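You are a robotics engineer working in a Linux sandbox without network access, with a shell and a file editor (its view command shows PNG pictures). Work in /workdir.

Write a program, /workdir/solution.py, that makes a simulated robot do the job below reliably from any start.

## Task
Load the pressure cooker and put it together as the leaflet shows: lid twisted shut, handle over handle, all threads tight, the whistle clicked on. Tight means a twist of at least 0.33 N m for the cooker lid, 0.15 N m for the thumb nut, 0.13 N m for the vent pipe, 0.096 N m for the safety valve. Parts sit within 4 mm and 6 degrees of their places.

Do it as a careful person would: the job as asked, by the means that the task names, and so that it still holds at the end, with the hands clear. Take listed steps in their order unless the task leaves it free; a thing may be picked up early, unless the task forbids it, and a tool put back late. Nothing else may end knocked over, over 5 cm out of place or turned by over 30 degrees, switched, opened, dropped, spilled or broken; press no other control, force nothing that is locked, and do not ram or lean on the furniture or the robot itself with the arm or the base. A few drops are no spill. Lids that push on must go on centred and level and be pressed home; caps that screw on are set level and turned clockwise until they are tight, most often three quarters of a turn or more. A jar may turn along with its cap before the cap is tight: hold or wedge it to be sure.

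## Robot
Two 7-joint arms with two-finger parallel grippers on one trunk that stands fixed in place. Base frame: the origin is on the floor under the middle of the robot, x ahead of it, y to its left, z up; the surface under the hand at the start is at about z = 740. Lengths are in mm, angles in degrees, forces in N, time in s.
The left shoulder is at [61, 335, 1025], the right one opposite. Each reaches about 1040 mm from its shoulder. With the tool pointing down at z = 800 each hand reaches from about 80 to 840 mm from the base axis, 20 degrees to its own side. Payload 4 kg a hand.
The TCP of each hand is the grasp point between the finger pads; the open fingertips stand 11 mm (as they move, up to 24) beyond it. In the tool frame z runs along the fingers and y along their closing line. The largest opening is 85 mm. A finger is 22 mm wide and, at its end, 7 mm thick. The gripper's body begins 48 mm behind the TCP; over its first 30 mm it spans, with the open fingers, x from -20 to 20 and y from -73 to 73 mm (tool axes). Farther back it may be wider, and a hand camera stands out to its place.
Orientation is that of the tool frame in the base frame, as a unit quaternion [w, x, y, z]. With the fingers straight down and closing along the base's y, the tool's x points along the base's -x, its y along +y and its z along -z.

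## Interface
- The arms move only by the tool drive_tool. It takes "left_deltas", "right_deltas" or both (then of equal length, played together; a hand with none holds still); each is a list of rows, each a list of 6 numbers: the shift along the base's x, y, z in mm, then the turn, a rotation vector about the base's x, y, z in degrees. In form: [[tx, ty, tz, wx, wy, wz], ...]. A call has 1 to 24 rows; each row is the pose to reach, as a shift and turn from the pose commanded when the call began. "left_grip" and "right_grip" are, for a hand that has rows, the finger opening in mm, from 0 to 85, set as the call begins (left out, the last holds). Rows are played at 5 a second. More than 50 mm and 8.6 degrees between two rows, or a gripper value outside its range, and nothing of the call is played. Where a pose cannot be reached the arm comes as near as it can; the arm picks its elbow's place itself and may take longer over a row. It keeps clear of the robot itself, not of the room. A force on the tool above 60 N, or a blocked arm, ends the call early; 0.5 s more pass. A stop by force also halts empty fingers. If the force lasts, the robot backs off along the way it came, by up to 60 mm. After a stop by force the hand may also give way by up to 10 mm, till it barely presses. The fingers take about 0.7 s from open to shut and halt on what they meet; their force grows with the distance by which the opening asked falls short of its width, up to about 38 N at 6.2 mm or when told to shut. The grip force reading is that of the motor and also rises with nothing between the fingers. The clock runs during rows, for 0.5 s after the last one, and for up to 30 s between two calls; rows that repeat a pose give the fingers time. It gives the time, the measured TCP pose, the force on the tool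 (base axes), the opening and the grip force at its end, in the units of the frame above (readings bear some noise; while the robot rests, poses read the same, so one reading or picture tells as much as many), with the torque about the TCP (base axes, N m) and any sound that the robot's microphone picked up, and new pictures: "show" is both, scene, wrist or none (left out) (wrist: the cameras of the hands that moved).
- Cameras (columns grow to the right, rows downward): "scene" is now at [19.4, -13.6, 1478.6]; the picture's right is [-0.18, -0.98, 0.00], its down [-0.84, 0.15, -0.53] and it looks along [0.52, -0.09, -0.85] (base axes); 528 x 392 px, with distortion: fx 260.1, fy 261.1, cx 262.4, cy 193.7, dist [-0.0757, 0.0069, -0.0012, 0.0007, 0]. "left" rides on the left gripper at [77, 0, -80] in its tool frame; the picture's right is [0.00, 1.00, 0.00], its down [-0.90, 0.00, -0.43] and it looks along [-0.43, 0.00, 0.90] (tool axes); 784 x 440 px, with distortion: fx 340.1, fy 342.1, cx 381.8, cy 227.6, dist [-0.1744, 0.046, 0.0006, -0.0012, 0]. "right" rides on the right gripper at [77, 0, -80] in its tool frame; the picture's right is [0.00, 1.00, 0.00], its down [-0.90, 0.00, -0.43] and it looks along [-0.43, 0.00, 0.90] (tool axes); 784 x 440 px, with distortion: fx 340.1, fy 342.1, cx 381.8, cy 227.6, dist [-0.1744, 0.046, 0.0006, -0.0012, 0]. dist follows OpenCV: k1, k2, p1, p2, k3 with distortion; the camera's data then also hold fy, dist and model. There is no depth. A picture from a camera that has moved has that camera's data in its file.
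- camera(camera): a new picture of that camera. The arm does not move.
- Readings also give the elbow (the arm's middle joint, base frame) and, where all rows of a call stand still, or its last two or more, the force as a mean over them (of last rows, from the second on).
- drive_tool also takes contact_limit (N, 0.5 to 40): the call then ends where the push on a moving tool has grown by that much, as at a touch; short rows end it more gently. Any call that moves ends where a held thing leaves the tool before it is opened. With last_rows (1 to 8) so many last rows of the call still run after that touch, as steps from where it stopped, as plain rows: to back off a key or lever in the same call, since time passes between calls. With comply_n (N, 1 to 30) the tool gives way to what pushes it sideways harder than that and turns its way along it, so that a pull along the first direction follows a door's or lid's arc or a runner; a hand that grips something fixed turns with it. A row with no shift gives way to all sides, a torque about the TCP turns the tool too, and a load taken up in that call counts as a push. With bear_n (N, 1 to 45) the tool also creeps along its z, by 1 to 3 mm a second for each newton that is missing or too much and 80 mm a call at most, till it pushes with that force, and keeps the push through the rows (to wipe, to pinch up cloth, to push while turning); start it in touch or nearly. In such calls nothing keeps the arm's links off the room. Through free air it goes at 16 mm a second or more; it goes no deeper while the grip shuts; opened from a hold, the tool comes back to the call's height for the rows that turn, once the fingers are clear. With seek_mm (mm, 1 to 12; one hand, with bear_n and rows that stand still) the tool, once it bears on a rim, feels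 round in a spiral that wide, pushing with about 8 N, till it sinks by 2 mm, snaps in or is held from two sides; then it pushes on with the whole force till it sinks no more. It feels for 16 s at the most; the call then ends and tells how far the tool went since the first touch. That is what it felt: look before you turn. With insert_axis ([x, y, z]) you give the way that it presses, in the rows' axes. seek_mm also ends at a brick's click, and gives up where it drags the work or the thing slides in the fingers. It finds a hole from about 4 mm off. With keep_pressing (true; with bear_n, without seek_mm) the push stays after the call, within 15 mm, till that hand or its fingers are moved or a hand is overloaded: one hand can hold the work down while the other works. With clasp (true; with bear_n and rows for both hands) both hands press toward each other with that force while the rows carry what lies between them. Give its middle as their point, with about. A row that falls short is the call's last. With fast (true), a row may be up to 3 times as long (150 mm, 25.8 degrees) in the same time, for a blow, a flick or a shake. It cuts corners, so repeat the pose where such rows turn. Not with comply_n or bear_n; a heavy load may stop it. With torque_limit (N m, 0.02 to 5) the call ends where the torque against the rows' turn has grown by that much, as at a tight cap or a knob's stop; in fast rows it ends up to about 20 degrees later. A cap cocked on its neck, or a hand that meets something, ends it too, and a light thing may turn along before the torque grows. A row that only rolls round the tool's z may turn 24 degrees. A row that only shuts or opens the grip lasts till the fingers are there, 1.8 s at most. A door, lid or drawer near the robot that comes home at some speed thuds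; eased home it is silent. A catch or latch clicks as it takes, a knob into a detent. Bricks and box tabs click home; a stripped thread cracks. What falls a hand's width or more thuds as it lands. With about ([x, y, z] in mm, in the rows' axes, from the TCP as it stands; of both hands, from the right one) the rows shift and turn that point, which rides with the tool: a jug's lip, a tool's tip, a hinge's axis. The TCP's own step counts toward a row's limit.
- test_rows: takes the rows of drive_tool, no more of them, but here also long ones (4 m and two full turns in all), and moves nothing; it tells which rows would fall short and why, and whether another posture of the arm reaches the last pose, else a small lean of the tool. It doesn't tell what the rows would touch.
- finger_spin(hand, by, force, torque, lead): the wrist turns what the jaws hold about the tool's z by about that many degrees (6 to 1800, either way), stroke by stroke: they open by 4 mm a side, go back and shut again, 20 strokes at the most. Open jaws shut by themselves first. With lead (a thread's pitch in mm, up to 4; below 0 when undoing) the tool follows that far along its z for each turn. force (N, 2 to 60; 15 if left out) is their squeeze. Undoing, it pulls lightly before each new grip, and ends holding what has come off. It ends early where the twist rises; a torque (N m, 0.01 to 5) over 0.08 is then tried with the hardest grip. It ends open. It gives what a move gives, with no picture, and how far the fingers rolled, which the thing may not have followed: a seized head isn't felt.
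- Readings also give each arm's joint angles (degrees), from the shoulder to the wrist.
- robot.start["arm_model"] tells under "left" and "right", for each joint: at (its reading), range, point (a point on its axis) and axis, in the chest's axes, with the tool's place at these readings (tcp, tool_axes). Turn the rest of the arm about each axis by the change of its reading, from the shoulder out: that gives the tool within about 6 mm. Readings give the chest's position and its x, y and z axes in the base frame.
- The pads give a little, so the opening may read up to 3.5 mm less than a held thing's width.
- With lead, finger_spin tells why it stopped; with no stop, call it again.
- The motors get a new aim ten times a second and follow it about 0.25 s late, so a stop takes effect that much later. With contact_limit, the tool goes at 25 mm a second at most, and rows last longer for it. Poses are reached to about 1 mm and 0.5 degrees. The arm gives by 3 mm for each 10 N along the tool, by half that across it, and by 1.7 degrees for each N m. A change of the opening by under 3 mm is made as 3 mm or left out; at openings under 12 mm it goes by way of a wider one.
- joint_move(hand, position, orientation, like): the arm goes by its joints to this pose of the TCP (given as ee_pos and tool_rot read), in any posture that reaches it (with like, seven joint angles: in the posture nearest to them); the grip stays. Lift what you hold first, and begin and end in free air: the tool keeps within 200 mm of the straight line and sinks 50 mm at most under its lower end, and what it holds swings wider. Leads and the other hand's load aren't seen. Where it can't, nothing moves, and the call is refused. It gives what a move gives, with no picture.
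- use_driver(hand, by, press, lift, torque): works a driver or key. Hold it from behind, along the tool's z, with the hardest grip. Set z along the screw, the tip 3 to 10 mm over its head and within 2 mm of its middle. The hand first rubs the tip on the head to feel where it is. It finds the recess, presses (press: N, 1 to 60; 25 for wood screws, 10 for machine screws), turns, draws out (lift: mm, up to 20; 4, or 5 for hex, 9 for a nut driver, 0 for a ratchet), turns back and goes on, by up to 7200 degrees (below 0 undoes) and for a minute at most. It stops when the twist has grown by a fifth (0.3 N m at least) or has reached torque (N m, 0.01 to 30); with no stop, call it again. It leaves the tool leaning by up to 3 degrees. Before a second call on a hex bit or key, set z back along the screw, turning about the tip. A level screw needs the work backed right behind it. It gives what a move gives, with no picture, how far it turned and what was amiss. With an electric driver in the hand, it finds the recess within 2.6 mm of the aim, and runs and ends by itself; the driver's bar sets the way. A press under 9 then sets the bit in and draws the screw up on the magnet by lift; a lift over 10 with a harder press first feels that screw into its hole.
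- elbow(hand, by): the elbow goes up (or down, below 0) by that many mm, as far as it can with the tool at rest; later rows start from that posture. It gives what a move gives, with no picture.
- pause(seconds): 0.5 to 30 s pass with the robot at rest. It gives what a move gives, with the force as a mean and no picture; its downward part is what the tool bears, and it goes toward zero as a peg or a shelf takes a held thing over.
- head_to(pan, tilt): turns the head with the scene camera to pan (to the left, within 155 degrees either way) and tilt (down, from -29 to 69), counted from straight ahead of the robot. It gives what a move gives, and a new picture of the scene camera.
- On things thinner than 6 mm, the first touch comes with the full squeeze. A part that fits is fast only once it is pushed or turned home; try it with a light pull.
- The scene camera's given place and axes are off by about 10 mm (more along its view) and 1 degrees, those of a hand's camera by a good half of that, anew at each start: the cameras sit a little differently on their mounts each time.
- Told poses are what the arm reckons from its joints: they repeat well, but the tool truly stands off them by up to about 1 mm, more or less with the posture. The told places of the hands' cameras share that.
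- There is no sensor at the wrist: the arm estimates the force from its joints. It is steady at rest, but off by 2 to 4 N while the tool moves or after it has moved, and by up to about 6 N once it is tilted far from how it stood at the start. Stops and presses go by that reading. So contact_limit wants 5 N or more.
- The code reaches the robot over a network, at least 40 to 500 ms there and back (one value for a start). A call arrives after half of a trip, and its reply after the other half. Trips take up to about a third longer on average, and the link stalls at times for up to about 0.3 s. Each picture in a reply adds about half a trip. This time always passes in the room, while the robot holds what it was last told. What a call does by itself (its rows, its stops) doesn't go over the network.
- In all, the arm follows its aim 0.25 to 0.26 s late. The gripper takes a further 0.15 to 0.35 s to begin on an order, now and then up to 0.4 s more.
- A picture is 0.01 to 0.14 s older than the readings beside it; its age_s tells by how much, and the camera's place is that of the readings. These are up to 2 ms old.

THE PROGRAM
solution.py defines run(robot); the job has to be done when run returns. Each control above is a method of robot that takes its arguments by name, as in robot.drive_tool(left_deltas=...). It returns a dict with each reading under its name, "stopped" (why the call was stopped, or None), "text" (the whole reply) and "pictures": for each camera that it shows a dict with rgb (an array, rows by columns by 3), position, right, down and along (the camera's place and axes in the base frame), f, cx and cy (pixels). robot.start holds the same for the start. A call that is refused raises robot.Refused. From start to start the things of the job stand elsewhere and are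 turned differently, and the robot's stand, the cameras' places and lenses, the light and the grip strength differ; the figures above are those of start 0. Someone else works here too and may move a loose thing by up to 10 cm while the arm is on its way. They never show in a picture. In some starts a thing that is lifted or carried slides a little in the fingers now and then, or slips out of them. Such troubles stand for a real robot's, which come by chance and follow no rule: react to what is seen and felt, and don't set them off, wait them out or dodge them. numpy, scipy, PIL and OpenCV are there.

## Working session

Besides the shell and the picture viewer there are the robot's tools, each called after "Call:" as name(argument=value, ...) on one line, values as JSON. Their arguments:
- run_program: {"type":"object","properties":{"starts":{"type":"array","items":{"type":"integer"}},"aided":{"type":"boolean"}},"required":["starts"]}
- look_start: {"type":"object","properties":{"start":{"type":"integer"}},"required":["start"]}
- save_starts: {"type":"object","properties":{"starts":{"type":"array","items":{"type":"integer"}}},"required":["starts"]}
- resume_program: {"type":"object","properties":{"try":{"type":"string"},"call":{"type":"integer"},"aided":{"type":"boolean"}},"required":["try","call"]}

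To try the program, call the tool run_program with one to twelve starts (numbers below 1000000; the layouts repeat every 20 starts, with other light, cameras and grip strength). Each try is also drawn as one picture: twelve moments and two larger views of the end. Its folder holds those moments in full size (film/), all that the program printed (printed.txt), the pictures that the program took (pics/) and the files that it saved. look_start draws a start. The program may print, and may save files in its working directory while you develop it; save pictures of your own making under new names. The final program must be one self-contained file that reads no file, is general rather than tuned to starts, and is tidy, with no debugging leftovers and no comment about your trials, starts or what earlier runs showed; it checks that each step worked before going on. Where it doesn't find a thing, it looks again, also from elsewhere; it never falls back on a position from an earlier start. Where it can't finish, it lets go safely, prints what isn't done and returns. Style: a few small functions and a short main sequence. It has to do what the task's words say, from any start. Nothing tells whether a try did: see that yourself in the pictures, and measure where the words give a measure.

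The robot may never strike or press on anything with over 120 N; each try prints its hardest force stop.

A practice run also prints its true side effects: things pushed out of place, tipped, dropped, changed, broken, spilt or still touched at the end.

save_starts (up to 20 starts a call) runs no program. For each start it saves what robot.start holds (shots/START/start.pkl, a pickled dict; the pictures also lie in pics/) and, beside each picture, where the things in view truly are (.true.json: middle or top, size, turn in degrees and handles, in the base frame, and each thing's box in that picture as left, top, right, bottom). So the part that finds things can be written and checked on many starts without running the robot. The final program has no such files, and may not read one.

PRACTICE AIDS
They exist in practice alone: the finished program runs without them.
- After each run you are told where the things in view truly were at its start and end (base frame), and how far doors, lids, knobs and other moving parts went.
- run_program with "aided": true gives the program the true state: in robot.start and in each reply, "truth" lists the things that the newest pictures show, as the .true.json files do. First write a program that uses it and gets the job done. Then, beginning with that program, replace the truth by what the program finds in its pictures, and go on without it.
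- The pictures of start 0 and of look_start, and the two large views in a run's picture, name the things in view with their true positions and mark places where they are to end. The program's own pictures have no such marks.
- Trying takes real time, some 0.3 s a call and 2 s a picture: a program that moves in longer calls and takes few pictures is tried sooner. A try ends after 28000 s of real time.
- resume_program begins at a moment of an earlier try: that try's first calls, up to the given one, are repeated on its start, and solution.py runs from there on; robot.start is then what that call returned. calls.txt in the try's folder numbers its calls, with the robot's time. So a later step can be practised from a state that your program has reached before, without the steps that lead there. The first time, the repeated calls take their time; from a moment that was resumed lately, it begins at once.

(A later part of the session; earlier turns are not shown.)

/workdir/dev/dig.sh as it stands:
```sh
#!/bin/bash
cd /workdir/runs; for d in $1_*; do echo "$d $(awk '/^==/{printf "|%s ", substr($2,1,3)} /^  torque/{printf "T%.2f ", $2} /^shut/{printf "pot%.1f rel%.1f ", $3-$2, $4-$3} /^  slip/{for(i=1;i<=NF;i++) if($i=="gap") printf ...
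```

```bash
cd /workdir/dev && ./dig.sh 043; ls ../runs/043_start142 | head -30; cat ../runs/043_start142/dev.txt | tail -120 | cut -c1-220
```

```text
043_start104 |lid T0.93 pot-5.5 rel0.3 |han 0.4 |thu 10.4 7.6 [T6.0] |thu 9.9 7.1 [T6.0] |was 12.9 12.5 5.2 |was 13.6 4.0 |saf 10.6 4.4 [T2.9] |ven 10.6 9.1 4.1 [T2.9] |whi 17.5 1.4 <snap> P28
043_start118 |lid T1.15 pot-4.9 rel0.1 |han ! -0.0 |thu 10.3 7.2 [T5.9] |thu 10.2 7.5 [T6.0] |was 13.2 5.5 |was 13.7 4.1 |saf 11.0 4.7 [T2.9] |ven 10.0 8.9 3.8 [T3.0] |whi 16.4 2.9 <snap> P23
043_start120 |lid T0.81 pot-5.2 rel0.4 |han 0.9 |thu 10.3 7.3 [T5.9] |thu 10.3 7.3 [T6.0] |was 13.3 5.3 |was 13.9 4.7 |saf 10.7 4.5 [T3.0] |ven 10.2 3.9 [T2.9] |whi 17.8 1.4 <snap> P26
043_start141 |lid T1.01 pot-6.0 rel0.8 |han 0.3 |thu 9.9 7.0 [T5.9] |thu 10.0 7.0 [T6.0] |was 12.5 4.3 |was 13.7 3.2 |saf 10.3 4.4 [T2.9] |ven 10.3 4.0 [T3.0] |whi 18.2 1.7 <snap> P20
043_start142 |lid T1.09 pot-5.6 rel0.3 |han -0.6 |thu 10.3 7.4 [T5.9] |thu <thud> 10.5 7.4 [T5.9] |was ! ! ! ! 13.6 0.3 |was ! ! ! ! ! ! ! ! P0
043_start143 |lid T0.98 pot-5.1 rel0.4 |han -0.3 |thu 10.3 7.3 [T6.0] |thu 10.1 7.0 [T6.0] |was 13.1 4.9 |was 13.7 3.6 |saf 10.4 4.4 [T2.9] |ven 10.2 4.0 [T3.0] |whi 18.0 1.7 <snap> P22
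043_start146 |lid T0.73 pot-6.4 rel0.9 |han 0.2 |thu 10.5 7.7 [T6.0] |thu 10.2 7.2 [T6.0] |was 13.0 5.3 |was 13.6 3.9 |saf 10.6 4.5 [T2.9] |ven 10.2 4.0 [T2.9] |whi 18.1 1.6 <snap> P15
043_start148 |lid T1.00 pot-5.3 rel0.2 |han 0.1 |thu 10.6 7.6 [T6.0] |thu ! 10.4 7.1 [T5.9] |was 13.2 5.5 |was 13.8 3.5 |saf 11.1 5.3 [T2.9] |ven 10.3 4.3 [T3.0] |whi 17.7 1.3 <snap> P19
043_start151 |lid T1.29 pot-5.2 rel0.0 |han 0.1 |thu 10.3 7.4 [T6.0] |thu 9.9 7.0 [T6.0] |was 13.3 5.6 |was 13.4 3.2 |saf 10.8 4.8 [T2.9] |ven 10.5 4.1 [T3.0] |whi 18.2 1.8 <snap> P17
043_start153 |lid T1.01 pot-4.8 rel0.4 |han 0.0 |thu 9.3 6.4 [T6.0] |thu 10.3 7.0 [T6.0] |was 13.2 4.2 |was 13.6 3.3 |saf 10.3 4.1 [T2.9] |ven ! ! 10.4 4.1 [T3.0] |whi 16.1 3.1 <snap> P20
043_start156 |lid T1.06 pot-5.7 rel0.8 |han -0.6 |thu 10.2 7.5 [T6.0] |thu <thud> 10.2 7.3 [T5.9] |was 13.0 4.2 |was 13.9 4.8 |saf 10.8 4.8 [T2.9] |ven 10.7 4.6 [T2.9] |whi 18.0 1.9 <snap> P24
043_start159 |cov ! |lid T0.96 pot-5.4 rel0.5 |han 0.1 |thu 10.2 8.5 7.1 [T6.0] |thu 10.3 10.8 7.2 [T5.9] |was 13.8 5.4 |was 13.9 4.0 |saf 11.2 5.0 [T2.9] |ven 10.3 9.9 3.9 [T2.9] |whi 17.8 10.4 1.7 <snap> P19
calls.txt
dev.txt
film
film.png
log.txt
pics
printed.txt
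solution.py
v0006.pkl
v0008.pkl
v0010.pkl
v0012.pkl
v0014.pkl
v0016.pkl
v0018.pkl
v0020.pkl
v0024.pkl
v0026.pkl
v0028.pkl
v0030.pkl
v0032.pkl
v0034.pkl
v0036.pkl
v0038.pkl
v0040.pkl
v0042.pkl
v0050.pkl
v0052.pkl
v0063.pkl
v0065.pkl
  #210 held [-12.0 -0.9 -26.4] y0.0 t0.1 | [538.2 23.3 916.2] y9.0 t1.3 err [ 0.1  0.2 -0.8] -0.0 tt1
  lower #214 False [537.5 23.4 887.3] y9.0 t0.1 [-0.8  0.6  4.6]
  slip (0, 0) gap -0.6 [-0.8  0.6  4.6] [-0.4 -0.  -0.6]
  track [218] [435.8 7.2 856.7] y9.1 t0.0 err [ 0.6  0.  -0.3] 0.1 met 0.90
  inspect [-0.4 0.1 -0.0] y-0.3 t0.0 | [538.1 23.7 887.8] y8.8 t0.0 err [ 1.   0.5 -0.2] -0.2
== thumb nut #218 t348
  measure [220, 222] [374.2 400.5 744.0] y-0.0 t0.0 err [ 0.2  0.5 -0. ] met 0.95 1.00
  picked #227 w 24.4 held [-0.0 0.0 -26.2] y165.0 t0.0 yaw -165 j7 4
  #230 held [-1.3 0.1 -26.2] y165.0 t0.0 | [489.2 14.1 940.3] y-96.0 t0.3 err [1.2 0.1 0.3]
  track [230] [435.7 7.4 856.7] y9.1 t0.0 err [ 0.5  0.2 -0.3] 0.1 met 0.84
  #232 held [-1.1 0.3 -26.2] y164.5 t0.0 | [488.5 15.6 915.0] y-96.4 t0.3 err [ 0.5  0.6 -0. ]
  track [230, 232] [435.5 7.3 856.7] y9.1 t0.0 err [ 0.3  0.1 -0.3] 0.1 met 0.83 0.84
  lower #236 True [485.9 15.0 910.0] y-96.4 t0.3 [-0.3  0.4  2.2]
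  slip (0, 3) gap 10.3 [-0.3  0.4  2.2] [-0.3  3.  10.3]
  lower #241 True [489.1 16.2 907.1] y-96.4 t0.3 [-0.8  0.4  0.2]
  slip (0, 0) gap 7.4 [-0.8  0.4  0.2] [ 0.2 -0.2  7.4]
  spin 1800 10 0.06 870.0  [489.6 16.2 929.3] y-50.9 t0.6 [-54.9 166.6]
  spin 1800 10 0.06 720.0  [489.4 16.5 926.9] y-50.9 t0.8 [-55.1 166.8]
  spin 1800 10 0.06 537.0 t rose to the torque asked for [489.4 16.6 925.5] y56.4 t0.7 [-29.2  73.4]
  spin 12 60 0.22 1.0 t rose to the torque asked for [489.6 16.7 925.7] y42.1 t0.7 [-32.7  85.9]
  screwed True turns 5.9
== thumb nut #248 t599
  measure [250, 252] [369.1 452.4 744.0] y0.0 t0.0 err [-0.9  0.4 -0. ] met 0.90 0.98
  picked #257 w 23.2 held [-0.0 -0.0 -26.1] y105.0 t0.0 yaw -105 j7 -44
  #259 drive_tool: heard: thud | stopped in row 5 (left hand): the held thing left the tool; 
  locate 265 [435.6 7.4 856.7] y9.1 t0.0 err [ 0.4  0.2 -0.3] 0.1 met 0.89
  spot 267 thumb nut 15 None
  spot 267 thumb nut 140 [338.5 435.3 744.0] y-0.0 t0.0 err [ 0.5  0.3 -0. ] tt180
  lies 269 thumb nut upended [338.0 435.2 744.0] y-0.0 t0.0 (180, [338.0, 435.0, 750.0])
  measure [269, 271] [338.0 435.3 744.0] y-0.0 t0.0 err [-0.   0.3  0. ] tt180 met 0.95 0.94
  picked #276 w 23.2 held [6.0 0.0 -26.1] y-180.0 t0.0 yaw -180 j7 10
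  lower #286 True [509.5 390.3 746.5] y-70.2 t66.0 [-2.4  0.7  0.8]
  lower #291 True [507.0 396.3 749.7] y-70.2 t21.9 [-0.7 -0.7  2.7]
  quarter 4.7 [ 4.7 42.3 -2.6 95.4 25.9 55.6 46.1]
  lower #298 True [509.6 390.9 746.6] y-69.9 t65.9 [-2.8  0.7  0.2]
  lower #303 True [504.7 403.7 748.7] y-70.3 t22.2 [-1.7  1.6  2.8]
  quarter 11.8 [ 5.9 42.1  0.2 96.1 24.6 54.2 47.9]
  lies 307 thumb nut up [507.3 396.1 744.0] y-0.0 t0.0 (0, [507.0, 395.0, 750.0])
  measure [307, 309] [507.2 396.1 744.0] y-0.0 t0.0 err [ 0.2  1.1 -0. ] met 0.95 1.00
  picked #313 w 23.2 held [-0.0 0.0 -26.4] y165.0 t0.0 yaw -165 j7 3
  #316 held [-1.1 -0.0 -26.4] y165.0 t0.0 | [538.0 22.9 939.9] y-95.7 t0.2 err [ 1.   0.9 -1.1] tt1
  track [316] [435.6 7.1 856.7] y9.1 t0.0 err [ 0.4 -0.1 -0.3] 0.1 met 0.86
  #318 held [-1.0 -0.0 -26.4] y165.1 t0.0 | [537.6 23.6 915.2] y-95.5 t0.2 err [ 0.6  0.6 -0.8] tt1
  track [316, 318] [435.5 7.3 856.7] y9.1 t0.0 err [ 0.3  0.1 -0.3] 0.1 met 0.86 0.76
  lower #322 True [535.3 23.3 910.1] y-95.5 t0.3 [-0.6 -0.6  2.4]
  slip (0, 3) gap 10.5 [-0.6 -0.6  2.4] [ 0.   2.9 10.5]
  lower #327 True [538.5 24.0 907.0] y-96.0 t0.1 [-1.3  0.5  2. ]
  slip (0, 0) gap 7.4 [-1.3  0.5  2. ] [ 0.2 -0.3  7.4]
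  spin 1800 10 0.06 860.0  [538.1 25.0 929.5] y-41.5 t0.5 [-48. 166.]
  spin 1800 10 0.06 720.0  [538.4 24.3 927.3] y-41.9 t0.8 [-48.  165.9]
  spin 1800 10 0.06 553.0 t rose to the torque asked for [538.5 24.6 925.5] y101.4 t1.1 [-15.   38.2]
  spin 12 60 0.22 1.0 t rose to the torque asked for [538.5 24.7 925.7] y90.5 t1.1 [-17.6  47.9]
  screwed True turns 5.9
== washer #334 t944
  spot 336 washer 140 [304.3 462.2 752.0] y0.0 t0.0 err [-0.7  0.2  2. ] tt27
  measure [338, 340] [307.4 464.9 752.0] y0.0 t0.0 err [2.4 2.9 2. ] tt27 met 0.62 0.53
  !pick #347: the washer was not gripped
  locate 353 [435.7 7.0 856.7] y9.3 t0.0 err [ 0.4 -0.2 -0.3] 0.3 met 0.88
  measure [355, 357] [298.7 462.6 744.0] y-0.0 t0.0 err [-0.3  0.6 -0. ] met 0.91 0.86
  !pick #361: the fingers met something at the washer
  locate 367 [435.7 6.8 856.7] y9.3 t0.0 err [ 0.5 -0.4 -0.3] 0.3 met 0.87
  measure [369, 371] [298.8 462.6 744.0] y-0.0 t0.0 err [-0.2  0.6 -0. ] met 0.91 0.83
  !pick #375: the fingers met something at the washer
  locate 381 [435.5 6.5 856.7] y9.3 t0.0 err [ 0.3 -0.7 -0.3] 0.3 met 0.88
  measure [383, 385] [299.0 462.3 744.0] y-0.0 t0.0 err [-0.   0.3 -0. ] met 0.89 0.91
  !pick #389: the fingers met something at the washer
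  locate 394 [435.9 6.8 856.7] y9.3 t0.0 err [ 0.6 -0.4 -0.3] 0.3 met 0.90
  measure [396, 398] [298.7 462.4 744.0] y-0.0 t0.0 err [-0.3  0.4 -0. ] met 0.91 0.91
  picked #403 w 27.2 held [-0.0 0.0 -23.7] y-180.0 t0.0 yaw -179 j7 5
  #404 drive_tool: stopped in row 2 (left hand): the held thing left the tool; 
  locate 409 [435.8 6.8 856.7] y9.4 t0.0 err [ 0.6 -0.4 -0.3] 0.4 met 0.90
  spot 411 washer 15 None
  spot 411 washer 140 [360.5 540.0 752.0] y0.0 t0.0 err [ 1.5 -6.  12. ] tt180
  measure [413, 415] [358.1 547.1 740.0] y0.0 t0.0 err [-0.9  1.1 -0. ] tt180 met 1.00 1.00
  picked #420 w 23.6 held [-0.0 0.0 -24.2] y90.0 t0.0 yaw -91 j7 -41
  #424 held [-1.3 0.0 -24.2] y90.0 t0.0 | [436.4 5.7 940.6] y-171.2 t0.2 err [ 1.4 -0.3 -0.4] tt180
  track [424] [435.7 6.9 856.7] y9.3 t0.0 err [ 0.5 -0.3 -0.3] 0.3 met 0.81
  #426 held [-1.1 0.1 -24.2] y90.0 t0.0 | [435.2 6.9 915.1] y-171.3 t0.0 err [ 1.2 -0.1 -0.9] tt180
  track [424, 426] [435.8 6.9 856.6] y9.4 t0.0 err [ 0.5 -0.3 -0.4] 0.4 met 0.81 0.81
  lower #430 True [432.9 5.6 909.2] y-171.3 t0.0 [-1.3  0.6  1.4]
  slip (0, 3) gap 13.6 [-1.3  0.6  1.4] [-0.8  3.  13.6]
  lower #435 True [436.3 6.5 895.9] y-170.8 t0.0 [-1.5  0.6  0.4]
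  slip (0, 0) gap 0.3 [-1.5  0.6  0.4] [-0.4 -0.5  0.3]
  track [439] [435.7 6.8 856.6] y9.3 t0.0 err [ 0.5 -0.4 -0.4] 0.3 met 0.84
  inspect [0.4 -0.2 -0.0] y-0.0 t0.0 | [436.1 6.7 895.6] y9.3 t0.0 err [ 1.1  0.7 -0.4] tt180
== washer #439 t1105
  spot 441 washer 15 None
  spot 441 washer 140 [280.7 377.8 752.0] y-0.0 t0.0 err [ 8.7 -2.2 12. ] tt180
  measure [443, 445] [272.2 380.4 740.0] y0.0 t0.0 err [ 0.2  0.4 -0. ] tt180 met 0.94 1.00
  #446 drive_tool: left hand out of reach, approached as far as the arm can: row 2 (row 2: joint 4 at its end (1 is at the shoulder); short by 20.0 mm and 0.0 degrees)
  !pick #446: the left arm did not get where it was sent
  locate 452 [435.6 6.5 856.6] y9.4 t0.0 err [ 0.4 -0.7 -0.4] 0.4 met 0.84
  measure [454, 456] [272.7 380.1 740.0] y-0.0 t0.0 err [ 0.7  0.1 -0. ] tt180 met 0.91 0.86
  #457 drive_tool: left hand out of reach, approached as far as the arm can: row 2 (row 2: joint 4 at its end (1 is at the shoulder); short by 23.0 mm and 0.0 degrees)
  !pick #457: the left arm did not get where it was sent
  locate 463 [435.8 6.7 856.6] y9.3 t0.0 err [ 0.6 -0.5 -0.4] 0.3 met 0.84
  measure [465, 467] [272.9 380.0 740.0] y-0.0 t0.0 err [ 0.9 -0.  -0. ] tt180 met 0.91 0.89
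  #468 drive_tool: left hand out of reach, approached as far as the arm can: row 2 (row 2: joint 4 at its end (1 is at the shoulder); short by 23.0 mm and 0.0 degrees)
  !pick #468: the left arm did not get where it was sent
  locate 474 [435.7 6.9 856.6] y9.3 t0.0 err [ 0.5 -0.3 -0.4] 0.3 met 0.84
  measure [476, 478] [272.8 380.1 740.0] y-0.0 t0.0 err [ 0.8  0.1 -0. ] tt180 met 0.91 0.86
  #479 drive_tool: left hand out of reach, approached as far as the arm can: row 2 (row 2: joint 4 at its end (1 is at the shoulder); short by 23.0 mm and 0.0 degrees)
  !pick #479: the left arm did not get where it was sent
  locate 485 [435.9 6.7 856.6] y9.3 t0.0 err [ 0.7 -0.5 -0.4] 0.3 met 0.84
  measure [487, 489] [272.8 380.1 740.0] y-0.0 t0.0 err [ 0.8  0.1 -0. ] tt180 met 0.94 0.83
  #490 drive_tool: left hand out of reach, approached as far as the arm can: row 2 (row 2: joint 4 at its end (1 is at the shoulder); short by 23.0 mm and 0.0 degrees)
  !pick #490: the left arm did not get where it was sent
  locate 496 [435.7 6.8 856.6] y9.3 t0.0 err [ 0.5 -0.4 -0.4] 0.3 met 0.84
  measure [498, 500] [273.0 380.1 740.0] y-0.0 t0.0 err [ 1.   0.1 -0. ] tt180 met 0.91 0.86
  #501 drive_tool: left hand out of reach, approached as far as the arm can: row 2 (row 2: joint 4 at its end (1 is at the shoulder); short by 23.0 mm and 0.0 degrees)
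  !pick #501: the left arm did not get where it was sent
  locate 507 [435.6 6.8 856.6] y9.3 t0.0 err [ 0.4 -0.3 -0.4] 0.3 met 0.83
  measure [509, 511] [272.8 380.1 740.0] y-0.0 t0.0 err [ 0.8  0.1 -0. ] tt180 met 0.94 0.86
  #512 drive_tool: left hand out of reach, approached as far as the arm can: row 2 (row 2: joint 4 at its end (1 is at the shoulder); short by 23.0 mm and 0.0 degrees)
  !pick #512: the left arm did not get where it was sent
  locate 518 [435.8 7.0 856.6] y9.3 t0.0 err [ 0.5 -0.2 -0.4] 0.3 met 0.84
  measure [520, 522] [272.7 380.2 740.0] y-0.0 t0.0 err [ 0.7  0.2 -0. ] tt180 met 0.94 0.86
  #523 drive_tool: left hand out of reach, approached as far as the arm can: row 2 (row 2: joint 4 at its end (1 is at the shoulder); short by 23.0 mm and 0.0 degrees)
  !pick #523: the left arm did not get where it was sent
clock 1302.1
```

```bash
cd /workdir/dev && cat p5_arm.py p6_find.py
```

```text
# ---------------------------------------------------------------- moving

def clash(hand, opening, points):
    """How deep the hand reaches into things that stand up to these points; below zero, it is clear of them."""
    x, y, z = apply(inv(hand), points).T
    boxes = (-11, 11, opening / 2 + 8, -FINGERTIP), (-19, 19, opening / 2 + 27, 15), (-40, 40, 75, 45), (-100, 65, 45, 75)
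    return max(np.min([x - x0, x1 - x, half - abs(y), z - low], 0).max() for x0, x1, half, low in boxes)


class Arm:
    def __init__(self, robot, name, pot, things):
        self.robot, self.name, self.pot, self.things = robot, name, pot, things
        self.side = 1 if name == 'left' else -1
        self.shoulder = np.array([61., 335. * self.side, 1025.])
        self.mount, self.tint, self.heard = np.eye(4), 1., ''
        self.other = self.tray = self.free = self.part = self.held = None
        self.read(robot.start)

    def read(self, reply):
        def get(key):
            return np.array(reply[f'{self.name}_{key}'], float)

        self.pose = pose(*get('ee_pos'))
        self.pose[:3, :3] = Rotation.from_quat(np.roll(get('tool_rot'), -1)).as_matrix() @ FLIP
        self.aim, self.width, self.joints = self.pose, float(get('gripper_width')), get('joint angles')
        self.force, self.torque = get('contact_force'), get('torque')
        self.heard += ' '.join(line for line in reply['text'].split('\n') if line.startswith('heard'))
        return reply

    def bearing(self, T):
        return heading(T[:3, 3] - self.shoulder)

    def easy_yaw(self, T):
        """The yaw at T that puts the wrist in the middle of its range."""
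        return self.bearing(T) + 180

    def overreach(self, T):
        return norm(apply(T, [0, 0, WRIST]) - self.shoulder) - REACH

    def within_reach(self, T):
        back = pose(rz=self.bearing(T))[:3, 0] * -3
        for _ in range(100):
            if self.overreach(T) < -4:
                break
            T = pose(*back) @ T
        return T

    def drive(self, path, grip=None, **options):
        """Plays one row for each pose; tells whether they were played to their end."""
        aim = self.aim
        options[self.name + '_deltas'] = [[*(T - aim)[:3, 3].tolist(), *rotvec(T[:3, :3] @ aim[:3, :3].T).tolist()] for T in path]
        if grip is not None:
            options[self.name + '_grip'] = float(grip)
        reply = self.read(self.robot.drive_tool(**options))
        whole = not reply['stopped'] and 'short by' not in reply['text']
        if whole and norm((path[-1] - self.pose)[:3, 3]) < 4:
            self.aim = path[-1]
        if self.part and (self.width < self.part.width - 3 or 'left the tool' in reply['text']):
            name, self.part = self.part.name, None
            raise Trouble(f'the {name} slipped from the fingers')
        return whole

    def move(self, *goals, step=45., swing=8., rest=0, **options):
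        """Goes in straight lines through the goals, turning the way that the wrist allows."""
        path, start, roll = [], self.aim, self.joints[6]
        for goal in goals:
            spin = wrap(yaw(goal) - yaw(start))
            roll -= self.side * (spin - wrap(self.bearing(goal) - self.bearing(start)))
            if abs(roll) > 190:
                spin, roll = spin + 360 * self.side * np.sign(roll), wrap(roll)
            way, tilt = (goal - start)[:3, 3], lean(goal) - lean(start)
            rows = int(np.ceil(max(1, norm(way) / step, np.hypot(spin, norm(tilt)) / swing)))
            path += [pose(*start[:3, 3] + t * way, *lean(start) + t * tilt) @ pose(rz=yaw(start) + t * spin)
                     for t in np.arange(1, rows + 1) / rows]
            start = goal
        path += [start] * rest
        return all(self.drive(path[i:i + 24], **options) for i in range(0, len(path), 24))

    def go(self, *goals, **options):
        if not self.move(*goals, **options):
            raise Trouble(f'the {self.name} arm did not get where it was sent')

    def fouls(self, T, opening=85, margin=8):
        """Whether the hand would come too near the pot at T."""
        return self.pot.pose is not None and clash(T, opening, apply(self.pot.pose, self.pot.shape.edges[:, :3])) > -margin

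    def travel(self, goal, **options):
        """Goes up, across and down; over everything if the way is long or leads past the pot."""
        def raised(T):
            return self.within_reach(pose(z=max(0, height - T[2, 3])) @ T)

        height, way = min(TRAVEL, max(self.aim[2, 3], goal[2, 3])), apart(self.aim, goal)
        if way > 150 or (way > 20 and not self.part and any(self.fouls(level(T, height), margin=25) for T in (self.aim, goal))):
            height = TRAVEL
        stops = [raised(T) for T in (self.aim, goal) if T[2, 3] < height - 1]
        self.go(*stops, goal, step=30 if self.part else 45, rest=1, **options)

    def settle(self, goal):
        """Goes to the goal and takes out what the arm falls short by."""
        self.travel(goal)
        for _ in range(2):
            if norm((goal - self.pose)[:3, 3]) > .25:
                self.go(pose(*(goal - self.pose)[:3, 3]) @ self.aim)

    def rise(self, by, **options):
        return self.move(self.within_reach(pose(z=by) @ self.aim), step=25, **options)

    def lower(self, by, force=6, step=2.):
        """Goes down until it touches, by so much at most."""
        return not self.move(pose(z=-by) @ self.aim, step=step, contact_limit=force)

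    def grip(self, opening):
        if opening:
            self.part = None
        self.move(self.aim, grip=opening)
        return self.width

    def park(self):
        """Goes out of the way, and back to an easy posture."""
        goal = pose(400, 400 * self.side, 1080, rz=120 * self.side)
        if apart(self.aim, goal) < 3 and abs((self.aim - goal)[2, 3]) < 3:
            return
        if self.aim[2, 3] < TRAVEL:
            self.move(self.within_reach(level(self.aim, TRAVEL)), step=25)
        if self.joints[6] < 0 or abs(self.joints[2]) > 45 or not self.move(goal):
            turn = np.roll(Rotation.from_matrix(goal[:3, :3] @ FLIP).as_quat(), 1)
            with suppress(self.robot.Refused):
                self.read(self.robot.joint_move(hand=self.name, position=goal[:3, 3].tolist(), orientation=turn.tolist(),
                                                like=[-10, 12, 0, 85, 0, 85, 50]))
            self.move(goal)

    def vantage(self, target, distance, facing=None, aside=0., pitch=0.):
        """A pose from which the camera has the target well in view."""
        facing = self.easy_yaw(target) if facing is None else facing
        out = pose(rz=self.bearing(target))[:3, 1]
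        sight = np.array([.3, aside, -.95])
        for away in range(0, 41, 4):
            T = pose(*target[:3, 3], *-away * out) @ pose(rz=facing) @ pose(ry=-pitch) @ pose(*-distance * sight / norm(sight) - CAMERA)
            if self.overreach(T) < -8:
                break
        return self.within_reach(T)

    def look(self, place=None, **options):
        """Takes a picture, from place if one is given, and measures anew how a held part lies in the hand."""
        if place is not None:
            self.travel(place, **options)
        view = View(self.robot.camera(camera=self.name)['pictures'][self.name], self.mount, self.tint)
        view.hide_fingers(self.pose, self.width)
        if self.part:
            self.held = refit(view, self.part.shape.in_hand, self.pose, self.held)
            view.hide_shape(self.part.shape, self.pose @ self.held, 5)
        return view


# ---------------------------------------------------------------- finding and picking

class Part:
    """A thing of the job: its look, its grips (hand poses in its own frame) and where it was last seen.

    looks holds the ways in which it may lie now; mistaken holds places where something else was taken for it.
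    """

    def __init__(self, name, shape, opening, width, grips, floor=TRAY):
        self.name, self.shape, self.opening, self.width, self.grips, self.floor = name, shape, opening, width, grips, floor
        self.upright, self.pose, self.looks, self.tried, self.mistaken = shape, None, [], [], []


def around(step, y, z, first=0):
    return [pose(rz=a) @ pose(0, y, z) for a in range(first, first + 360, step)]


def others(arm, part):
    return [thing for thing in (arm.pot, *arm.things) if thing is not part and thing.pose is not None]


def spot(arm, view, part, near, radius):
    """The part's pose within radius of near, if the view shows it there; notes how it lies."""
    for other in others(arm, part):
        if near[2, 3] < TRAY + 11:
            view.hide_shape(other.shape, other.pose)
    fits = []
    for shape in part.looks or [part.shape]:
        T, score = view.search(shape, level(near, facing=0), radius)
        score *= 1.3 if len(shape.tips) == 1 else 1
        for turn in (0, -2.5, 2.5) if shape.period == 360 else (0,):
            if score > .45:
                found, met = refine([view], shape, T @ pose(rz=turn))
                fits.append((score + .3 * met, shape, found))
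    if fits:
        _, part.shape, T = max(fits, key=lambda fit: fit[0])
        return T


def survey(arm, parts):
    """Looks over the arm's side of the table until all of the parts have been seen."""
    middle = arm.pot.pose if arm.pot.pose is not None else pose(500)
    for x, y, z, facing in ((0, 190, 1120, 90), (0, 400, 1050, 90), (60, 230, 1080, 180), (-40, 0, 1100, 90), (-120, 300, 1080, 180)):
        if all(part.pose is not None for part in parts):
            break
        place = pose(middle[0, 3] + x, middle[1, 3] + y * arm.side, z, rz=facing * arm.side)
        view = arm.look(arm.within_reach(place), grip=85)
        for part in parts:
            if part.pose is None:
                for T in part.mistaken:
                    view.hide_shape(part.shape, T)
                part.pose = spot(arm, view, part, level(place, part.floor) @ pose(60), 340)


def find_tray(arm, parts):
    """Finds the parts on the arm's side, and the tray on which most of them lie."""
    survey(arm, parts)
    seen = [part.pose[:2, 3] for part in parts if part.pose is not None]
    if not seen:
        raise Failure('the tray is not to be seen')
    near = pose(*np.mean(seen, 0), TABLE)
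    view = arm.look(arm.within_reach(level(near, 1120, 90 * arm.side) @ pose(-110)))
    T = max((view.search(TRAY_RIM, near @ pose(rz=a), 110) for a in range(-90, 90, 2)), key=lambda fit: fit[1])[0]
    arm.tray = refine([view], TRAY_RIM, T)[0]


def ground(arm, T):
    """The height of the tray or the table under T."""
    trays = [tray for tray in (arm.tray, arm.other.tray) if tray is not None]
    return TRAY if any((abs(inv(tray) @ T)[:2, 3] < TRAY_RIM.edges[:, :2].max(0)).all() for tray in trays) else TABLE


def side_on(arm, T):
    """The yaw, from T's, that has the camera at T's side and is the easier on the wrist."""
    return 90 * np.sign(wrap(arm.easy_yaw(T) - yaw(T)))


def close_look(arm, part, aside=-.3):
    top, facing = part.pose @ pose(z=part.shape.top), None
    if part.shape.size > 100:
        top, facing, aside = top @ pose(25), yaw(top) + side_on(arm, top), aside / 3
    places = [arm.vantage(top, more + 170 + min(1.5 * part.shape.size, 80), facing, aside) for more in (0, 50, 100, 150)]
    return arm.look(next((place for place in places if not arm.fouls(place)), places[-1]), grip=85)


def locate(arm, part):
    """Finds the part where it was last seen, or near there, or anywhere; gives the view that shows it."""
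    for attempt in range(6):
        survey(arm, [part])
        if part.pose is None:
            break
        last, view = part.pose, close_look(arm, part, .3 if attempt % 2 else -.3)
        T = spot(arm, view, part, last, 15)
        if T is not None and view.met(part.shape, T) > .5:
            part.pose = T
            return view
        part.pose = spot(arm, view, part, level(last, part.floor), 140)
        if attempt > 1:
            part.pose = None
            part.mistaken.append(last)
    part.mistaken.clear()
    raise Elsewhere(f'the {part.name} is not to be seen')


def spare_grips(part, grips):
    """Ways to take a small part when something stands in the way of its usual grips."""
    if part.shape is WASHER:
        return around(15, 0, 22)
    if part.upright not in FALLEN:
        return []
    sides = grips if len(part.shape.tips) == 1 else around(10, 0, grips[0][2, 3])
    return [pose(z=6.5) @ grip for grip in grips] + [grip @ pose(x) for grip in sides for x in (-6, 6)]


def choose_grip(arm, part):
    """The grip that is easy on the wrist, clear of other things and has not failed yet."""
    def cost(grip):
        hand = level(part.pose @ grip)
        return (abs(wrap(yaw(hand) - arm.easy_yaw(hand))) + 30 * max(0, clash(hand, part.opening, points) + 8)
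                + 20 * max(0, arm.overreach(hand)) + sum(150 for facing in part.tried if abs(wrap(yaw(hand) - facing, 180)) < 25))

    points = np.vstack([apply(arm.tray, TRAY_RIM.edges[:, :3]),
                        *(apply(thing.pose, thing.shape.edges[:, :3]) for thing in others(arm, part))])
    grips = around(180, 0, 26.3) if len(part.shape.tips) == 1 else part.grips
    usual, spare = min(grips, key=cost), min(spare_grips(part, grips) or grips, key=cost)
    return usual if cost(usual) < cost(spare) + (220 if part.shape is WASHER else 50) else spare


def measure(arm, views, part):
    """Fixes the part's pose from two views; a level part is taken to stand on the nearest known surface."""
    seen = [part.pose, views[1].search(part.shape, part.pose, 10)[0]]
    T, met = refine(views, part.shape, part.pose, (5, 5, 5, *part.shape.sway, 5), reaches=(6, 6, 3, 2), seen=seen)
    floor = part.floor if part.floor > TRAY and T[2, 3] > TRAY + 4 else ground(arm, T)
    if norm(lean(T)) < 2.5 and abs(T[2, 3] - floor) < 3:
        T, met = refine(views, part.shape, level(T, floor))
    if met < .4:
        raise Trouble(f'the {part.name} is not where it was')
    part.pose = T


def drag_clear(arm, handle, hand):
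    """Draws the handle sideways off the tray's rim, under the shut fingertips."""
    inward = np.sign((inv(handle.pose) @ arm.tray)[1, 3]) * handle.pose[:3, 1]
    way = inward if ground(arm, handle.pose) == TRAY else -inward
    arm.travel(level(hand, handle.pose[2, 3] + HANDLE.top + FINGERTIP + 10), grip=0)
    arm.lower(18, force=5)
    arm.drive([pose(*d * way[:2]) @ arm.aim for d in np.r_[0, 0, 0, 0, 4:25:4]], bear_n=8)


def pick(arm, part):
    view = locate(arm, part)
    grip = choose_grip(arm, part)
    if arm.overreach(level(part.pose @ grip)) > 0:
        raise Elsewhere(f'the {part.name} is out of reach')
    if part.looks and arm.fouls(level(part.pose @ grip), part.opening, -5):
        raise Trouble(f'the {part.name} lies too near the pot')
    above = level(part.pose @ grip, part.pose[2, 3] + part.shape.top + 55 + min(part.shape.size / 2, 50))
    measure(arm, [view, arm.look(arm.within_reach(above), grip=part.opening)], part)
    goal = level(part.pose @ grip)
    goal[2, 3] = max(goal[2, 3], ground(arm, goal) + FINGERTIP - 1.5)
    if part.shape is HANDLE and clash(goal, part.opening, apply(arm.tray, TRAY_RIM.edges[:, :3])) > 0:
        drag_clear(arm, part, goal)
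        raise Trouble("the handle lay against the tray's rim")
    arm.settle(arm.within_reach(pose(z=part.shape.top + 4 + FINGERTIP - grip[2, 3]) @ goal))
    if not arm.move(pose(*(goal - arm.pose)[:3, 3]) @ arm.aim, step=4, contact_limit=6):
        short = (arm.pose - goal)[2, 3]
        if short > (6 if part.upright in FALLEN else 4):
            part.tried.append(yaw(goal))
            raise Trouble(f'the fingers met something at the {part.name}')
        arm.rise(2.5 if part.upright in FALLEN else 1)
    if abs(arm.grip(0) - part.width) > 3:
        part.tried.append(yaw(goal))
        arm.grip(part.opening)
        raise Trouble(f'the {part.name} was not gripped')
    arm.part, arm.held = part, inv(level(goal, arm.pose[2, 3])) @ part.pose


def put_down(arm, place):
    """Sets what the hand holds down at this place."""
    part, goal = arm.part, place @ inv(arm.held)
    arm.travel(arm.within_reach(pose(z=30) @ goal))
    arm.move(pose(z=-12) @ goal, step=3, contact_limit=5)
    part.pose = place
    arm.grip(part.opening)
    arm.rise(60)


def quarter_turn(arm, waist):
    """Turns the part at the free place so that its x side comes up, taking it with the hand laid far over."""
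    low, pivot = arm.free @ pose(-1.5, ry=66) @ pose(-11, 0, FINGERTIP), arm.free @ pose(z=waist)
    arm.travel(pose(z=45) @ low, grip=44)
    arm.settle(pose(z=6) @ low)
    arm.lower(10, step=1.5)
    arm.rise(1)
    arm.grip(0)
    turned = pivot @ pose(ry=-88) @ inv(pivot) @ arm.pose
    arm.go(pose(z=30) @ arm.aim, pose(z=30) @ turned, step=15)
    arm.go(pose(z=16 - waist) @ turned, step=5)
    arm.lower(12, step=1.5)
    arm.grip(38)
    arm.rise(45)


def fetch(arm, part):
    """Picks and lifts the part; one that has fallen over or is held by a spare grip is first stood on the free place."""
    for _ in range(3):
        pick(arm, part)
        arm.rise(40)
        if part.upright not in FALLEN or (not part.shape.tips and abs(arm.held @ part.grips[0])[:3, 3].max() < 3):
            return
        put_down(arm, arm.free @ pose(rz=yaw(arm.held) - wrap(yaw(arm.held), part.shape.period or 1)))
        for waist in part.shape.tips:
            quarter_turn(arm, waist)
    raise Trouble(f'the {part.name} does not stand up')
```

```bash
cd /workdir/dev && cat p1_geo.py | head -40; cat lg.sh; ./lg.sh 043_start142 440 448 left | cut -c1-260; ./lg.sh 043_start142 255 262 left | cut -c1-260;  ./lg.sh 043_start142 338 406 left | cut -c1-200
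```

```text
"""Loads a pressure cooker and puts it together with two arms and their hand cameras.

Poses are 4x4 matrices in the base frame (mm, degrees). A part's frame lies in the middle of its
bottom. A hand's frame lies at its TCP, with z up when the fingers point down, y along the closing
line and the camera on the -x side.
"""
from contextlib import suppress

import cv2
import numpy as np
from numpy.linalg import inv, norm
from scipy.ndimage import gaussian_filter1d
from scipy.spatial.transform import Rotation

TABLE, TRAY, TRAVEL = 740., 744., 990.
REACH, WRIST, FINGERTIP = 726., 309.5, 23.5
CAMERA = np.array([-77., 0., 80.])
FLIP = np.diag([-1., 1., -1.])


class Failure(Exception):
    """The job cannot go on."""


class Trouble(Failure):
    """A step went wrong, but may be tried again."""


class Elsewhere(Trouble):
    """A part is out of this arm's sight or reach."""


# ---------------------------------------------------------------- geometry

def pose(x=0., y=0., z=0., rx=0., ry=0., rz=0.):
    T = np.eye(4)
    T[:3, :3], T[:3, 3] = cv2.Rodrigues(np.radians([rx, ry, rz]))[0], (x, y, z)
    return T


#!/bin/bash
# lg.sh run from to hand
python3 - "$@" <<'P'
import sys,re
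run,a,b,h=sys.argv[1],int(sys.argv[2]),int(sys.argv[3]),sys.argv[4]
for blk in re.split(r'^(?=#\d+ )',open(f'/workdir/runs/{run}/log.txt').read(),flags=re.M)[1:]:
    n=int(blk.split()[0][1:])
    if a<=n<=b:
        L=blk.split('\n'); g=lambda k:next((l.split(': ',1)[1] for l in L if l.startswith(f'{h}_{k}')),'')
        ex=[l[:110] for l in L[1:] if l and not l.startswith(('clock','left','right','chest','head','taken'))]
        print(L[0].replace(h+'_','').replace("'",'').replace('drive_tool ','')[:130],'|',g('ee_pos'),'F',g('contact_force'),'T',g('torque'),'w',g('gripper_width'),*ex)
P
#440 {deltas: ([-148.1, 327.9, -212.6, 0.0, 0.0, 94.4], 17), grip: 85.0} | [311.7, 340.6, 846.5] F [-1.0, -0.4, 0.2] T [0.08, -0.01, 0.04] w 85.2
#441 camera {camera: left} |  F  T  w 
#442 {deltas: ([-64.1, 86.1, -0.0, 0.0, 0.0, -2.7], 4), grip: 85.0} | [247.3, 427.4, 846.2] F [0.2, -0.5, 1.6] T [0.06, 0.06, 0.03] w 85.2
#443 camera {camera: left} |  F  T  w 
#444 {deltas: ([28.8, -43.2, -30.7, 0.0, 0.0, 79.0], 12), grip: 38.0} | [276.1, 384.2, 816.0] F [-1.2, -0.4, 1.0] T [0.1, -0.16, 0.05] w 38.0
#445 camera {camera: left} |  F  T  w 
#446 {deltas: ([-4.6, -3.1, -42.5, 0.0, 0.0, 0.0], 3)} | [274.0, 381.3, 793.6] F [-0.9, 0.9, 0.9] T [-0.15, -0.16, 0.02] w 38.0
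#447 {deltas: ([0.0, 0.0, 40.0, -0.0, -0.0, -0.0], 2)} | [272.8, 381.2, 834.2] F [0.3, 1.2, 0.2] T [-0.1, 0.25, 0.03] w 38.0
#448 {deltas: ([0.0, 0.0, 156.4, -0.1, -0.6, 0.0], 7)} | [273.4, 380.6, 990.2] F [-1.2, 0.6, 0.1] T [-0.08, 0.06, -0.17] w 38.0
#255 {deltas: ([-0.3, -0.2, -0.0, 0.0, 0.0, 0.0], 1)} | [369.4, 452.7, 784.9] F [-1.8, 0.0, 1.6] T [0.02, -0.16, -0.06] w 38.0
#256 {contact_limit: 6, deltas: ([-0.3, -0.3, -14.6, 0.0, 0.0, 0.0], 4)} | [368.5, 452.3, 770.2] F [-1.4, -0.2, 0.8] T [0.04, 0.03, 0.05] w 38.0
#257 {deltas: ([0.0, 0.0, 0.0, 0.0, 0.0, 0.0], 1), grip: 0.0} | [368.7, 452.3, 770.1] F [-1.4, 0.0, 0.9] T [0.01, 0.04, 0.05] w 23.2
#258 {deltas: ([0.0, 0.0, 40.0, 0.0, 0.0, 0.0], 2)} | [368.9, 452.3, 810.5] F [-1.5, 0.2, -1.2] T [-0.01, -0.22, -0.14] w 23.2
#259 {deltas: ([152.5, -385.5, 179.6, -0.0, 0.0, -140.3], 24)} | [368.3, 452.0, 931.2] F [-0.5, -0.2, 1.3] T [0.05, 0.0, -0.02] w 0.0 heard: thud stopped in row 5 (left hand): the held thing left the tool; the commanded pose is now the measured one
#260 {deltas: ([0.0, 0.0, 40.0, 0.0, 0.0, 0.0], 2)} | [368.0, 452.1, 971.8] F [-0.9, 0.7, 0.1] T [-0.22, -0.08, -0.15] w 0.0
#261 {deltas: ([0.0, 0.0, 18.8, 0.0, 0.0, 0.0], 1)} | [368.0, 451.9, 990.9] F [-1.0, 0.2, 0.6] T [-0.1, 0.01, -0.07] w 0.0
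#262 joint_move {hand: left, position: [400.0, 400.0, 1080.0], orientation: [0.0, 0.8660254037844386, -0.5000000000000001, 0.0], l | [400.4, 400.0, 1080.3] F [-0.8, -0.1, 0.9] T [0.04, 0.09, 0.04] w 0.0
#338 camera {camera: left} |  F  T  w 
#339 {deltas: ([49.0, -34.9, -30.7, 0.0, 0.0, 62.4], 10), grip: 38.0} | [308.4, 464.3, 815.7] F [0.8, 0.1, 1.2] T [-0.17, 0.08, -0.03] w 37.6
#340 camera {camera: left} |  F  T  w 
#341 {deltas: ([-0.5, 0.1, -33.5, 0.0, 0.0, 0.0], 3)} | [307.6, 465.1, 782.1] F [-1.3, 1.2, 1.2] T [-0.23, -0.15, -0.06] w 37.6
#342 {deltas: ([-0.2, -0.2, 0.3, 0.0, 0.0, 0.0], 1)} | [307.6, 465.1, 782.1] F [-1.3, 1.2, 1.2] T [-0.23, -0.14, -0.05] w 37.6
#343 {deltas: ([-0.2, -0.2, 0.3, 0.0, 0.0, 0.0], 1)} | [306.6, 464.8, 783.4] F [-1.5, 1.7, 0.9] T [-0.27, -0.24, -0.14] w 37.6
#344 {contact_limit: 6, deltas: ([0.8, 0.1, -12.4, 0.0, 0.0, 0.0], 4)} | [307.8, 464.8, 774.8] F [-0.6, 0.0, 2.9] T [-0.15, -0.07, 0.02] w 37.6 stopped in row 4 (left hand): the force on the tool chan
#345 {deltas: ([0.0, 0.0, 1.0, -0.0, -0.0, 0.0], 1)} | [307.3, 463.7, 776.0] F [-0.8, 0.4, 1.3] T [-0.25, -0.01, -0.02] w 37.6
#346 {deltas: ([0.0, 0.0, 0.0, -0.0, -0.0, 0.0], 1), grip: 0.0} | [307.4, 464.2, 776.0] F [-0.1, 0.2, 0.9] T [-0.02, 0.03, -0.13] w 0.0
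#347 {deltas: ([0.0, 0.0, 0.0, -0.0, -0.0, -0.0], 1), grip: 38.0} | [307.4, 464.2, 776.0] F [0.1, 0.0, 0.6] T [-0.02, 0.09, -0.15] w 38.0
#348 {deltas: ([0.0, 0.0, 40.0, -0.0, -0.0, 0.0], 2)} | [307.2, 464.5, 816.1] F [-1.5, 0.7, -0.1] T [-0.19, -0.4, 0.04] w 38.0
#349 {deltas: ([0.0, 0.0, 174.2, -0.1, -0.1, -0.0], 7)} | [307.6, 464.4, 990.4] F [0.5, 0.7, 1.3] T [-0.16, 0.06, -0.09] w 38.0
#350 joint_move {hand: left, position: [400.0, 400.0, 1080.0], orientation: [0.0, 0.8660254037844386, -0.5000000000000001, 0.0], l | [400.0, 400.1, 1079.9] F [-1.6, 1.3, 0.4] T [-0.17, -0.16, 0.08] w 
#351 {deltas: ([0.0, -0.1, 0.1, -0.1, 0.1, 0.1], 1)} | [400.0, 400.2, 1079.9] F [-1.6, 1.3, 0.4] T [-0.18, -0.15, 0.09] w 38.0
#352 {deltas: ([35.2, -390.7, -22.0, 0.0, 0.0, -20.9], 10), grip: 85.0} | [435.6, 8.4, 1057.4] F [-0.6, 0.5, 0.3] T [-0.2, -0.08, -0.09] w 85.2
#353 camera {camera: left} |  F  T  w 
#354 {deltas: ([-122.7, 396.9, -211.4, 0.0, 0.0, 108.7], 19), grip: 85.0} | [312.2, 406.5, 847.0] F [-0.2, 1.3, 1.7] T [-0.13, 0.2, 0.01] w 85.2
#355 camera {camera: left} |  F  T  w 
#356 {deltas: ([-9.6, 55.9, -30.7, 0.0, 0.0, 2.2], 4), grip: 38.0} | [302.8, 461.9, 815.9] F [-1.3, 0.2, 1.2] T [-0.09, -0.07, -0.08] w 38.0
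#357 camera {camera: left} |  F  T  w 
#358 {deltas: ([-4.2, 0.5, -41.5, 0.0, 0.0, -0.0], 3)} | [299.2, 463.0, 774.9] F [0.4, 1.9, 3.4] T [-0.33, -0.08, 0.05] w 38.0
#359 {deltas: ([-0.5, -0.4, -0.5, 0.0, 0.0, 0.0], 1)} | [298.7, 462.5, 774.9] F [1.2, 2.6, 4.4] T [-0.31, -0.06, 0.07] w 38.0
#360 {deltas: ([0.0, 0.1, -0.5, 0.0, 0.0, 0.0], 1)} | [298.7, 462.5, 774.9] F [1.2, 2.6, 4.4] T [-0.33, -0.07, 0.06] w 38.0
#361 {contact_limit: 6, deltas: ([0.0, 0.1, -8.9, 0.0, 0.0, 0.0], 3)} | [298.6, 462.6, 774.9] F [-0.7, 1.7, 2.6] T [-0.24, -0.07, 0.05] w 38.0 stopped in row 2 (left hand): the force on the tool chang
#362 {deltas: ([0.0, 0.0, 40.0, 0.0, 0.0, -0.0], 2)} | [298.3, 462.1, 815.3] F [-1.1, 0.5, -0.7] T [-0.14, -0.01, -0.09] w 38.0
#363 {deltas: ([0.0, 0.0, 175.1, 0.2, 0.1, -0.0], 8)} | [297.9, 461.8, 990.4] F [-1.1, 0.0, 0.1] T [0.07, -0.12, -0.07] w 38.0
#364 joint_move {hand: left, position: [400.0, 400.0, 1080.0], orientation: [0.0, 0.8660254037844386, -0.5000000000000001, 0.0], l | [400.0, 399.9, 1080.0] F [0.3, -0.2, -0.2] T [-0.17, 0.02, -0.05] w
#365 {deltas: ([0.0, 0.1, 0.0, 0.0, 0.0, 0.0], 1)} | [400.1, 399.8, 1079.9] F [0.2, -0.2, -0.2] T [-0.16, 0.02, -0.07] w 38.0
#366 {deltas: ([35.4, -391.0, -22.0, 0.0, 0.0, -20.7], 10), grip: 85.0} | [435.3, 8.2, 1057.2] F [0.8, 0.3, 0.2] T [-0.11, 0.21, -0.07] w 84.8
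#367 camera {camera: left} |  F  T  w 
#368 {deltas: ([-131.1, 395.0, -219.4, 0.0, 0.0, 108.9], 19), grip: 85.0} | [304.1, 404.5, 838.4] F [-0.6, 0.9, 1.8] T [-0.12, -0.11, 0.01] w 84.8
#369 camera {camera: left} |  F  T  w 
#370 {deltas: ([-5.2, 58.2, -30.7, 0.0, 0.0, 31.8], 6), grip: 38.0} | [298.9, 462.3, 807.8] F [-0.3, 0.6, 1.4] T [-0.17, -0.01, 0.06] w 37.6
#371 camera {camera: left} |  F  T  w 
#372 {deltas: ([-0.3, 0.3, -33.5, 0.0, 0.0, -0.0], 3)} | [299.0, 462.4, 774.5] F [-0.3, -0.3, 4.0] T [0.03, 0.01, 0.09] w 38.0
#373 {deltas: ([-0.2, 0.2, -0.1, 0.0, 0.0, 0.0], 1)} | [299.0, 462.4, 774.5] F [0.2, 0.0, 3.2] T [0.07, 0.0, 0.1] w 38.0
#374 {deltas: ([-0.2, 0.2, -0.1, 0.0, 0.0, 0.0], 1)} | [298.7, 462.5, 774.5] F [-0.1, -1.8, 4.3] T [-0.03, -0.01, 0.06] w 38.0
#375 {contact_limit: 6, deltas: ([0.1, 0.1, -8.5, 0.0, 0.0, 0.0], 3)} | [298.5, 462.4, 774.5] F [0.3, 0.1, 1.6] T [0.04, 0.13, 0.0] w 37.6 stopped in row 3 (left hand): the force on the tool changed b
#376 {deltas: ([0.0, 0.0, 40.0, 0.0, -0.0, -0.0], 2)} | [298.1, 462.3, 815.1] F [0.3, 0.4, 0.8] T [-0.05, 0.02, -0.17] w 37.6
#377 {deltas: ([0.0, 0.0, 175.5, 0.1, -0.1, -0.0], 8)} | [298.2, 463.3, 991.0] F [-0.8, 0.7, 0.5] T [-0.18, -0.07, 0.0] w 37.6
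#378 joint_move {hand: left, position: [400.0, 400.0, 1080.0], orientation: [0.0, 0.8660254037844386, -0.5000000000000001, 0.0], l | [400.1, 400.4, 1079.8] F [-1.3, 1.3, 0.8] T [-0.16, -0.11, -0.06] w
#379 {deltas: ([-0.1, -0.4, 0.2, 0.1, 0.1, -0.3], 1)} | [400.0, 400.5, 1079.8] F [-1.9, 0.8, 0.7] T [-0.05, -0.19, -0.1] w 37.6
#380 {deltas: ([35.4, -391.1, -22.0, 0.0, 0.0, -20.7], 10), grip: 85.0} | [435.0, 8.0, 1057.8] F [-1.5, -0.4, 0.2] T [-0.05, -0.15, 0.01] w 84.8
#381 camera {camera: left} |  F  T  w 
#382 {deltas: ([-131.1, 395.2, -219.4, 0.0, 0.0, 108.9], 19), grip: 85.0} | [303.6, 403.8, 838.6] F [-0.6, -0.2, 1.1] T [-0.03, -0.05, 0.09] w 84.8
#383 camera {camera: left} |  F  T  w 
#384 {deltas: ([-5.2, 58.4, -30.7, 0.0, 0.0, -73.2], 12), grip: 38.0} | [299.2, 462.1, 808.1] F [-0.3, 0.2, 2.2] T [0.04, -0.18, 0.06] w 38.0
#385 camera {camera: left} |  F  T  w 
#386 {deltas: ([-0.1, -0.1, -33.5, 0.0, 0.0, -0.0], 3)} | [298.3, 461.3, 774.7] F [0.6, 0.8, 1.3] T [-0.21, 0.13, 0.0] w 38.0
#387 {deltas: ([0.7, 1.0, -0.3, 0.0, 0.0, 0.0], 1)} | [299.1, 462.2, 774.8] F [-1.0, -0.7, 4.9] T [-0.21, 0.08, 0.08] w 38.0
#388 {deltas: ([-0.1, 0.1, -0.4, 0.0, 0.0, 0.0], 1)} | [299.3, 462.4, 774.7] F [-0.9, -0.5, 4.5] T [-0.18, 0.07, 0.08] w 38.4
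#389 {contact_limit: 6, deltas: ([-0.3, -0.1, -8.7, 0.0, 0.0, 0.0], 3)} | [299.5, 462.6, 774.8] F [-1.3, 1.1, 2.0] T [-0.13, -0.2, 0.01] w 38.0 stopped in row 2 (left hand): the force on the tool chan
#390 {deltas: ([0.0, 0.0, 40.0, -0.0, -0.0, -0.0], 2)} | [299.5, 463.1, 814.7] F [-0.8, 0.9, -0.5] T [-0.24, -0.13, -0.08] w 38.0
#391 {deltas: ([0.0, 0.0, 175.2, -0.1, -0.1, -0.0], 8)} | [299.4, 462.8, 990.5] F [-1.3, 0.1, 0.4] T [0.0, -0.18, -0.08] w 38.0
#392 {deltas: ([100.5, -62.6, 90.0, 0.0, 0.0, -14.8], 4)} | [399.8, 400.2, 1080.2] F [-0.9, 0.9, 0.4] T [-0.29, -0.18, -0.04] w 38.0
#393 {deltas: ([35.2, -391.4, -22.0, 0.0, 0.0, -20.7], 10), grip: 85.0} | [435.6, 8.9, 1057.4] F [-0.5, 0.9, 1.0] T [-0.27, 0.1, 0.05] w 85.2
#394 camera {camera: left} |  F  T  w 
#395 {deltas: ([-130.7, 395.2, -219.4, 0.0, 0.0, 108.9], 19), grip: 85.0} | [304.0, 404.6, 838.8] F [-0.4, 1.3, 1.0] T [-0.26, 0.11, 0.06] w 85.2
#396 camera {camera: left} |  F  T  w 
#397 {deltas: ([-5.9, 58.5, -30.7, 0.0, 0.0, -28.1], 6), grip: 38.0} | [298.9, 462.7, 808.0] F [-1.2, 0.7, 0.7] T [0.11, -0.04, 0.1] w 38.0
#398 camera {camera: left} |  F  T  w 
#399 {deltas: ([0.1, 0.1, -33.5, 0.0, 0.0, -0.0], 3)} | [298.4, 463.1, 773.8] F [-0.2, 0.4, 0.8] T [-0.01, 0.12, -0.12] w 38.0
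#400 {deltas: ([0.3, -0.7, 0.6, 0.0, 0.0, 0.0], 1)} | [299.5, 462.9, 774.9] F [-0.2, 0.5, -0.2] T [-0.11, 0.08, -0.15] w 38.0
#401 {deltas: ([-0.8, -0.5, -0.5, 0.0, 0.0, 0.0], 1)} | [298.7, 462.0, 774.8] F [0.7, 1.5, 0.4] T [-0.12, 0.24, -0.17] w 38.0
#402 {contact_limit: 6, deltas: ([0.0, 0.4, -8.8, 0.0, 0.0, 0.0], 3)} | [298.6, 462.2, 766.6] F [-1.0, 1.1, 3.7] T [-0.26, 0.01, -0.04] w 38.0
#403 {deltas: ([0.0, 0.0, 0.0, 0.0, 0.0, 0.0], 1), grip: 0.0} | [298.6, 463.4, 767.7] F [-1.8, 2.4, 6.1] T [-0.22, -0.22, 0.48] w 27.2
#404 {deltas: ([0.0, 0.0, 40.0, 0.0, 0.0, 0.0], 2)} | [297.6, 462.8, 802.8] F [-0.4, 0.4, -2.8] T [-0.09, -0.08, 0.3] w 26.8 stopped in row 2 (left hand): the held thing left the tool; the commanded p
#405 {deltas: ([0.0, 0.0, 40.0, 0.0, -0.0, 0.0], 2)} | [298.1, 462.6, 844.8] F [0.0, -0.5, -0.2] T [0.02, 0.05, -0.11] w 0.0
#406 {deltas: ([0.0, 0.0, 147.2, 0.2, -0.1, -0.0], 6)} | [297.4, 462.1, 991.8] F [-0.4, 0.9, 0.7] T [-0.32, 0.03, -0.04] w 0.0
```

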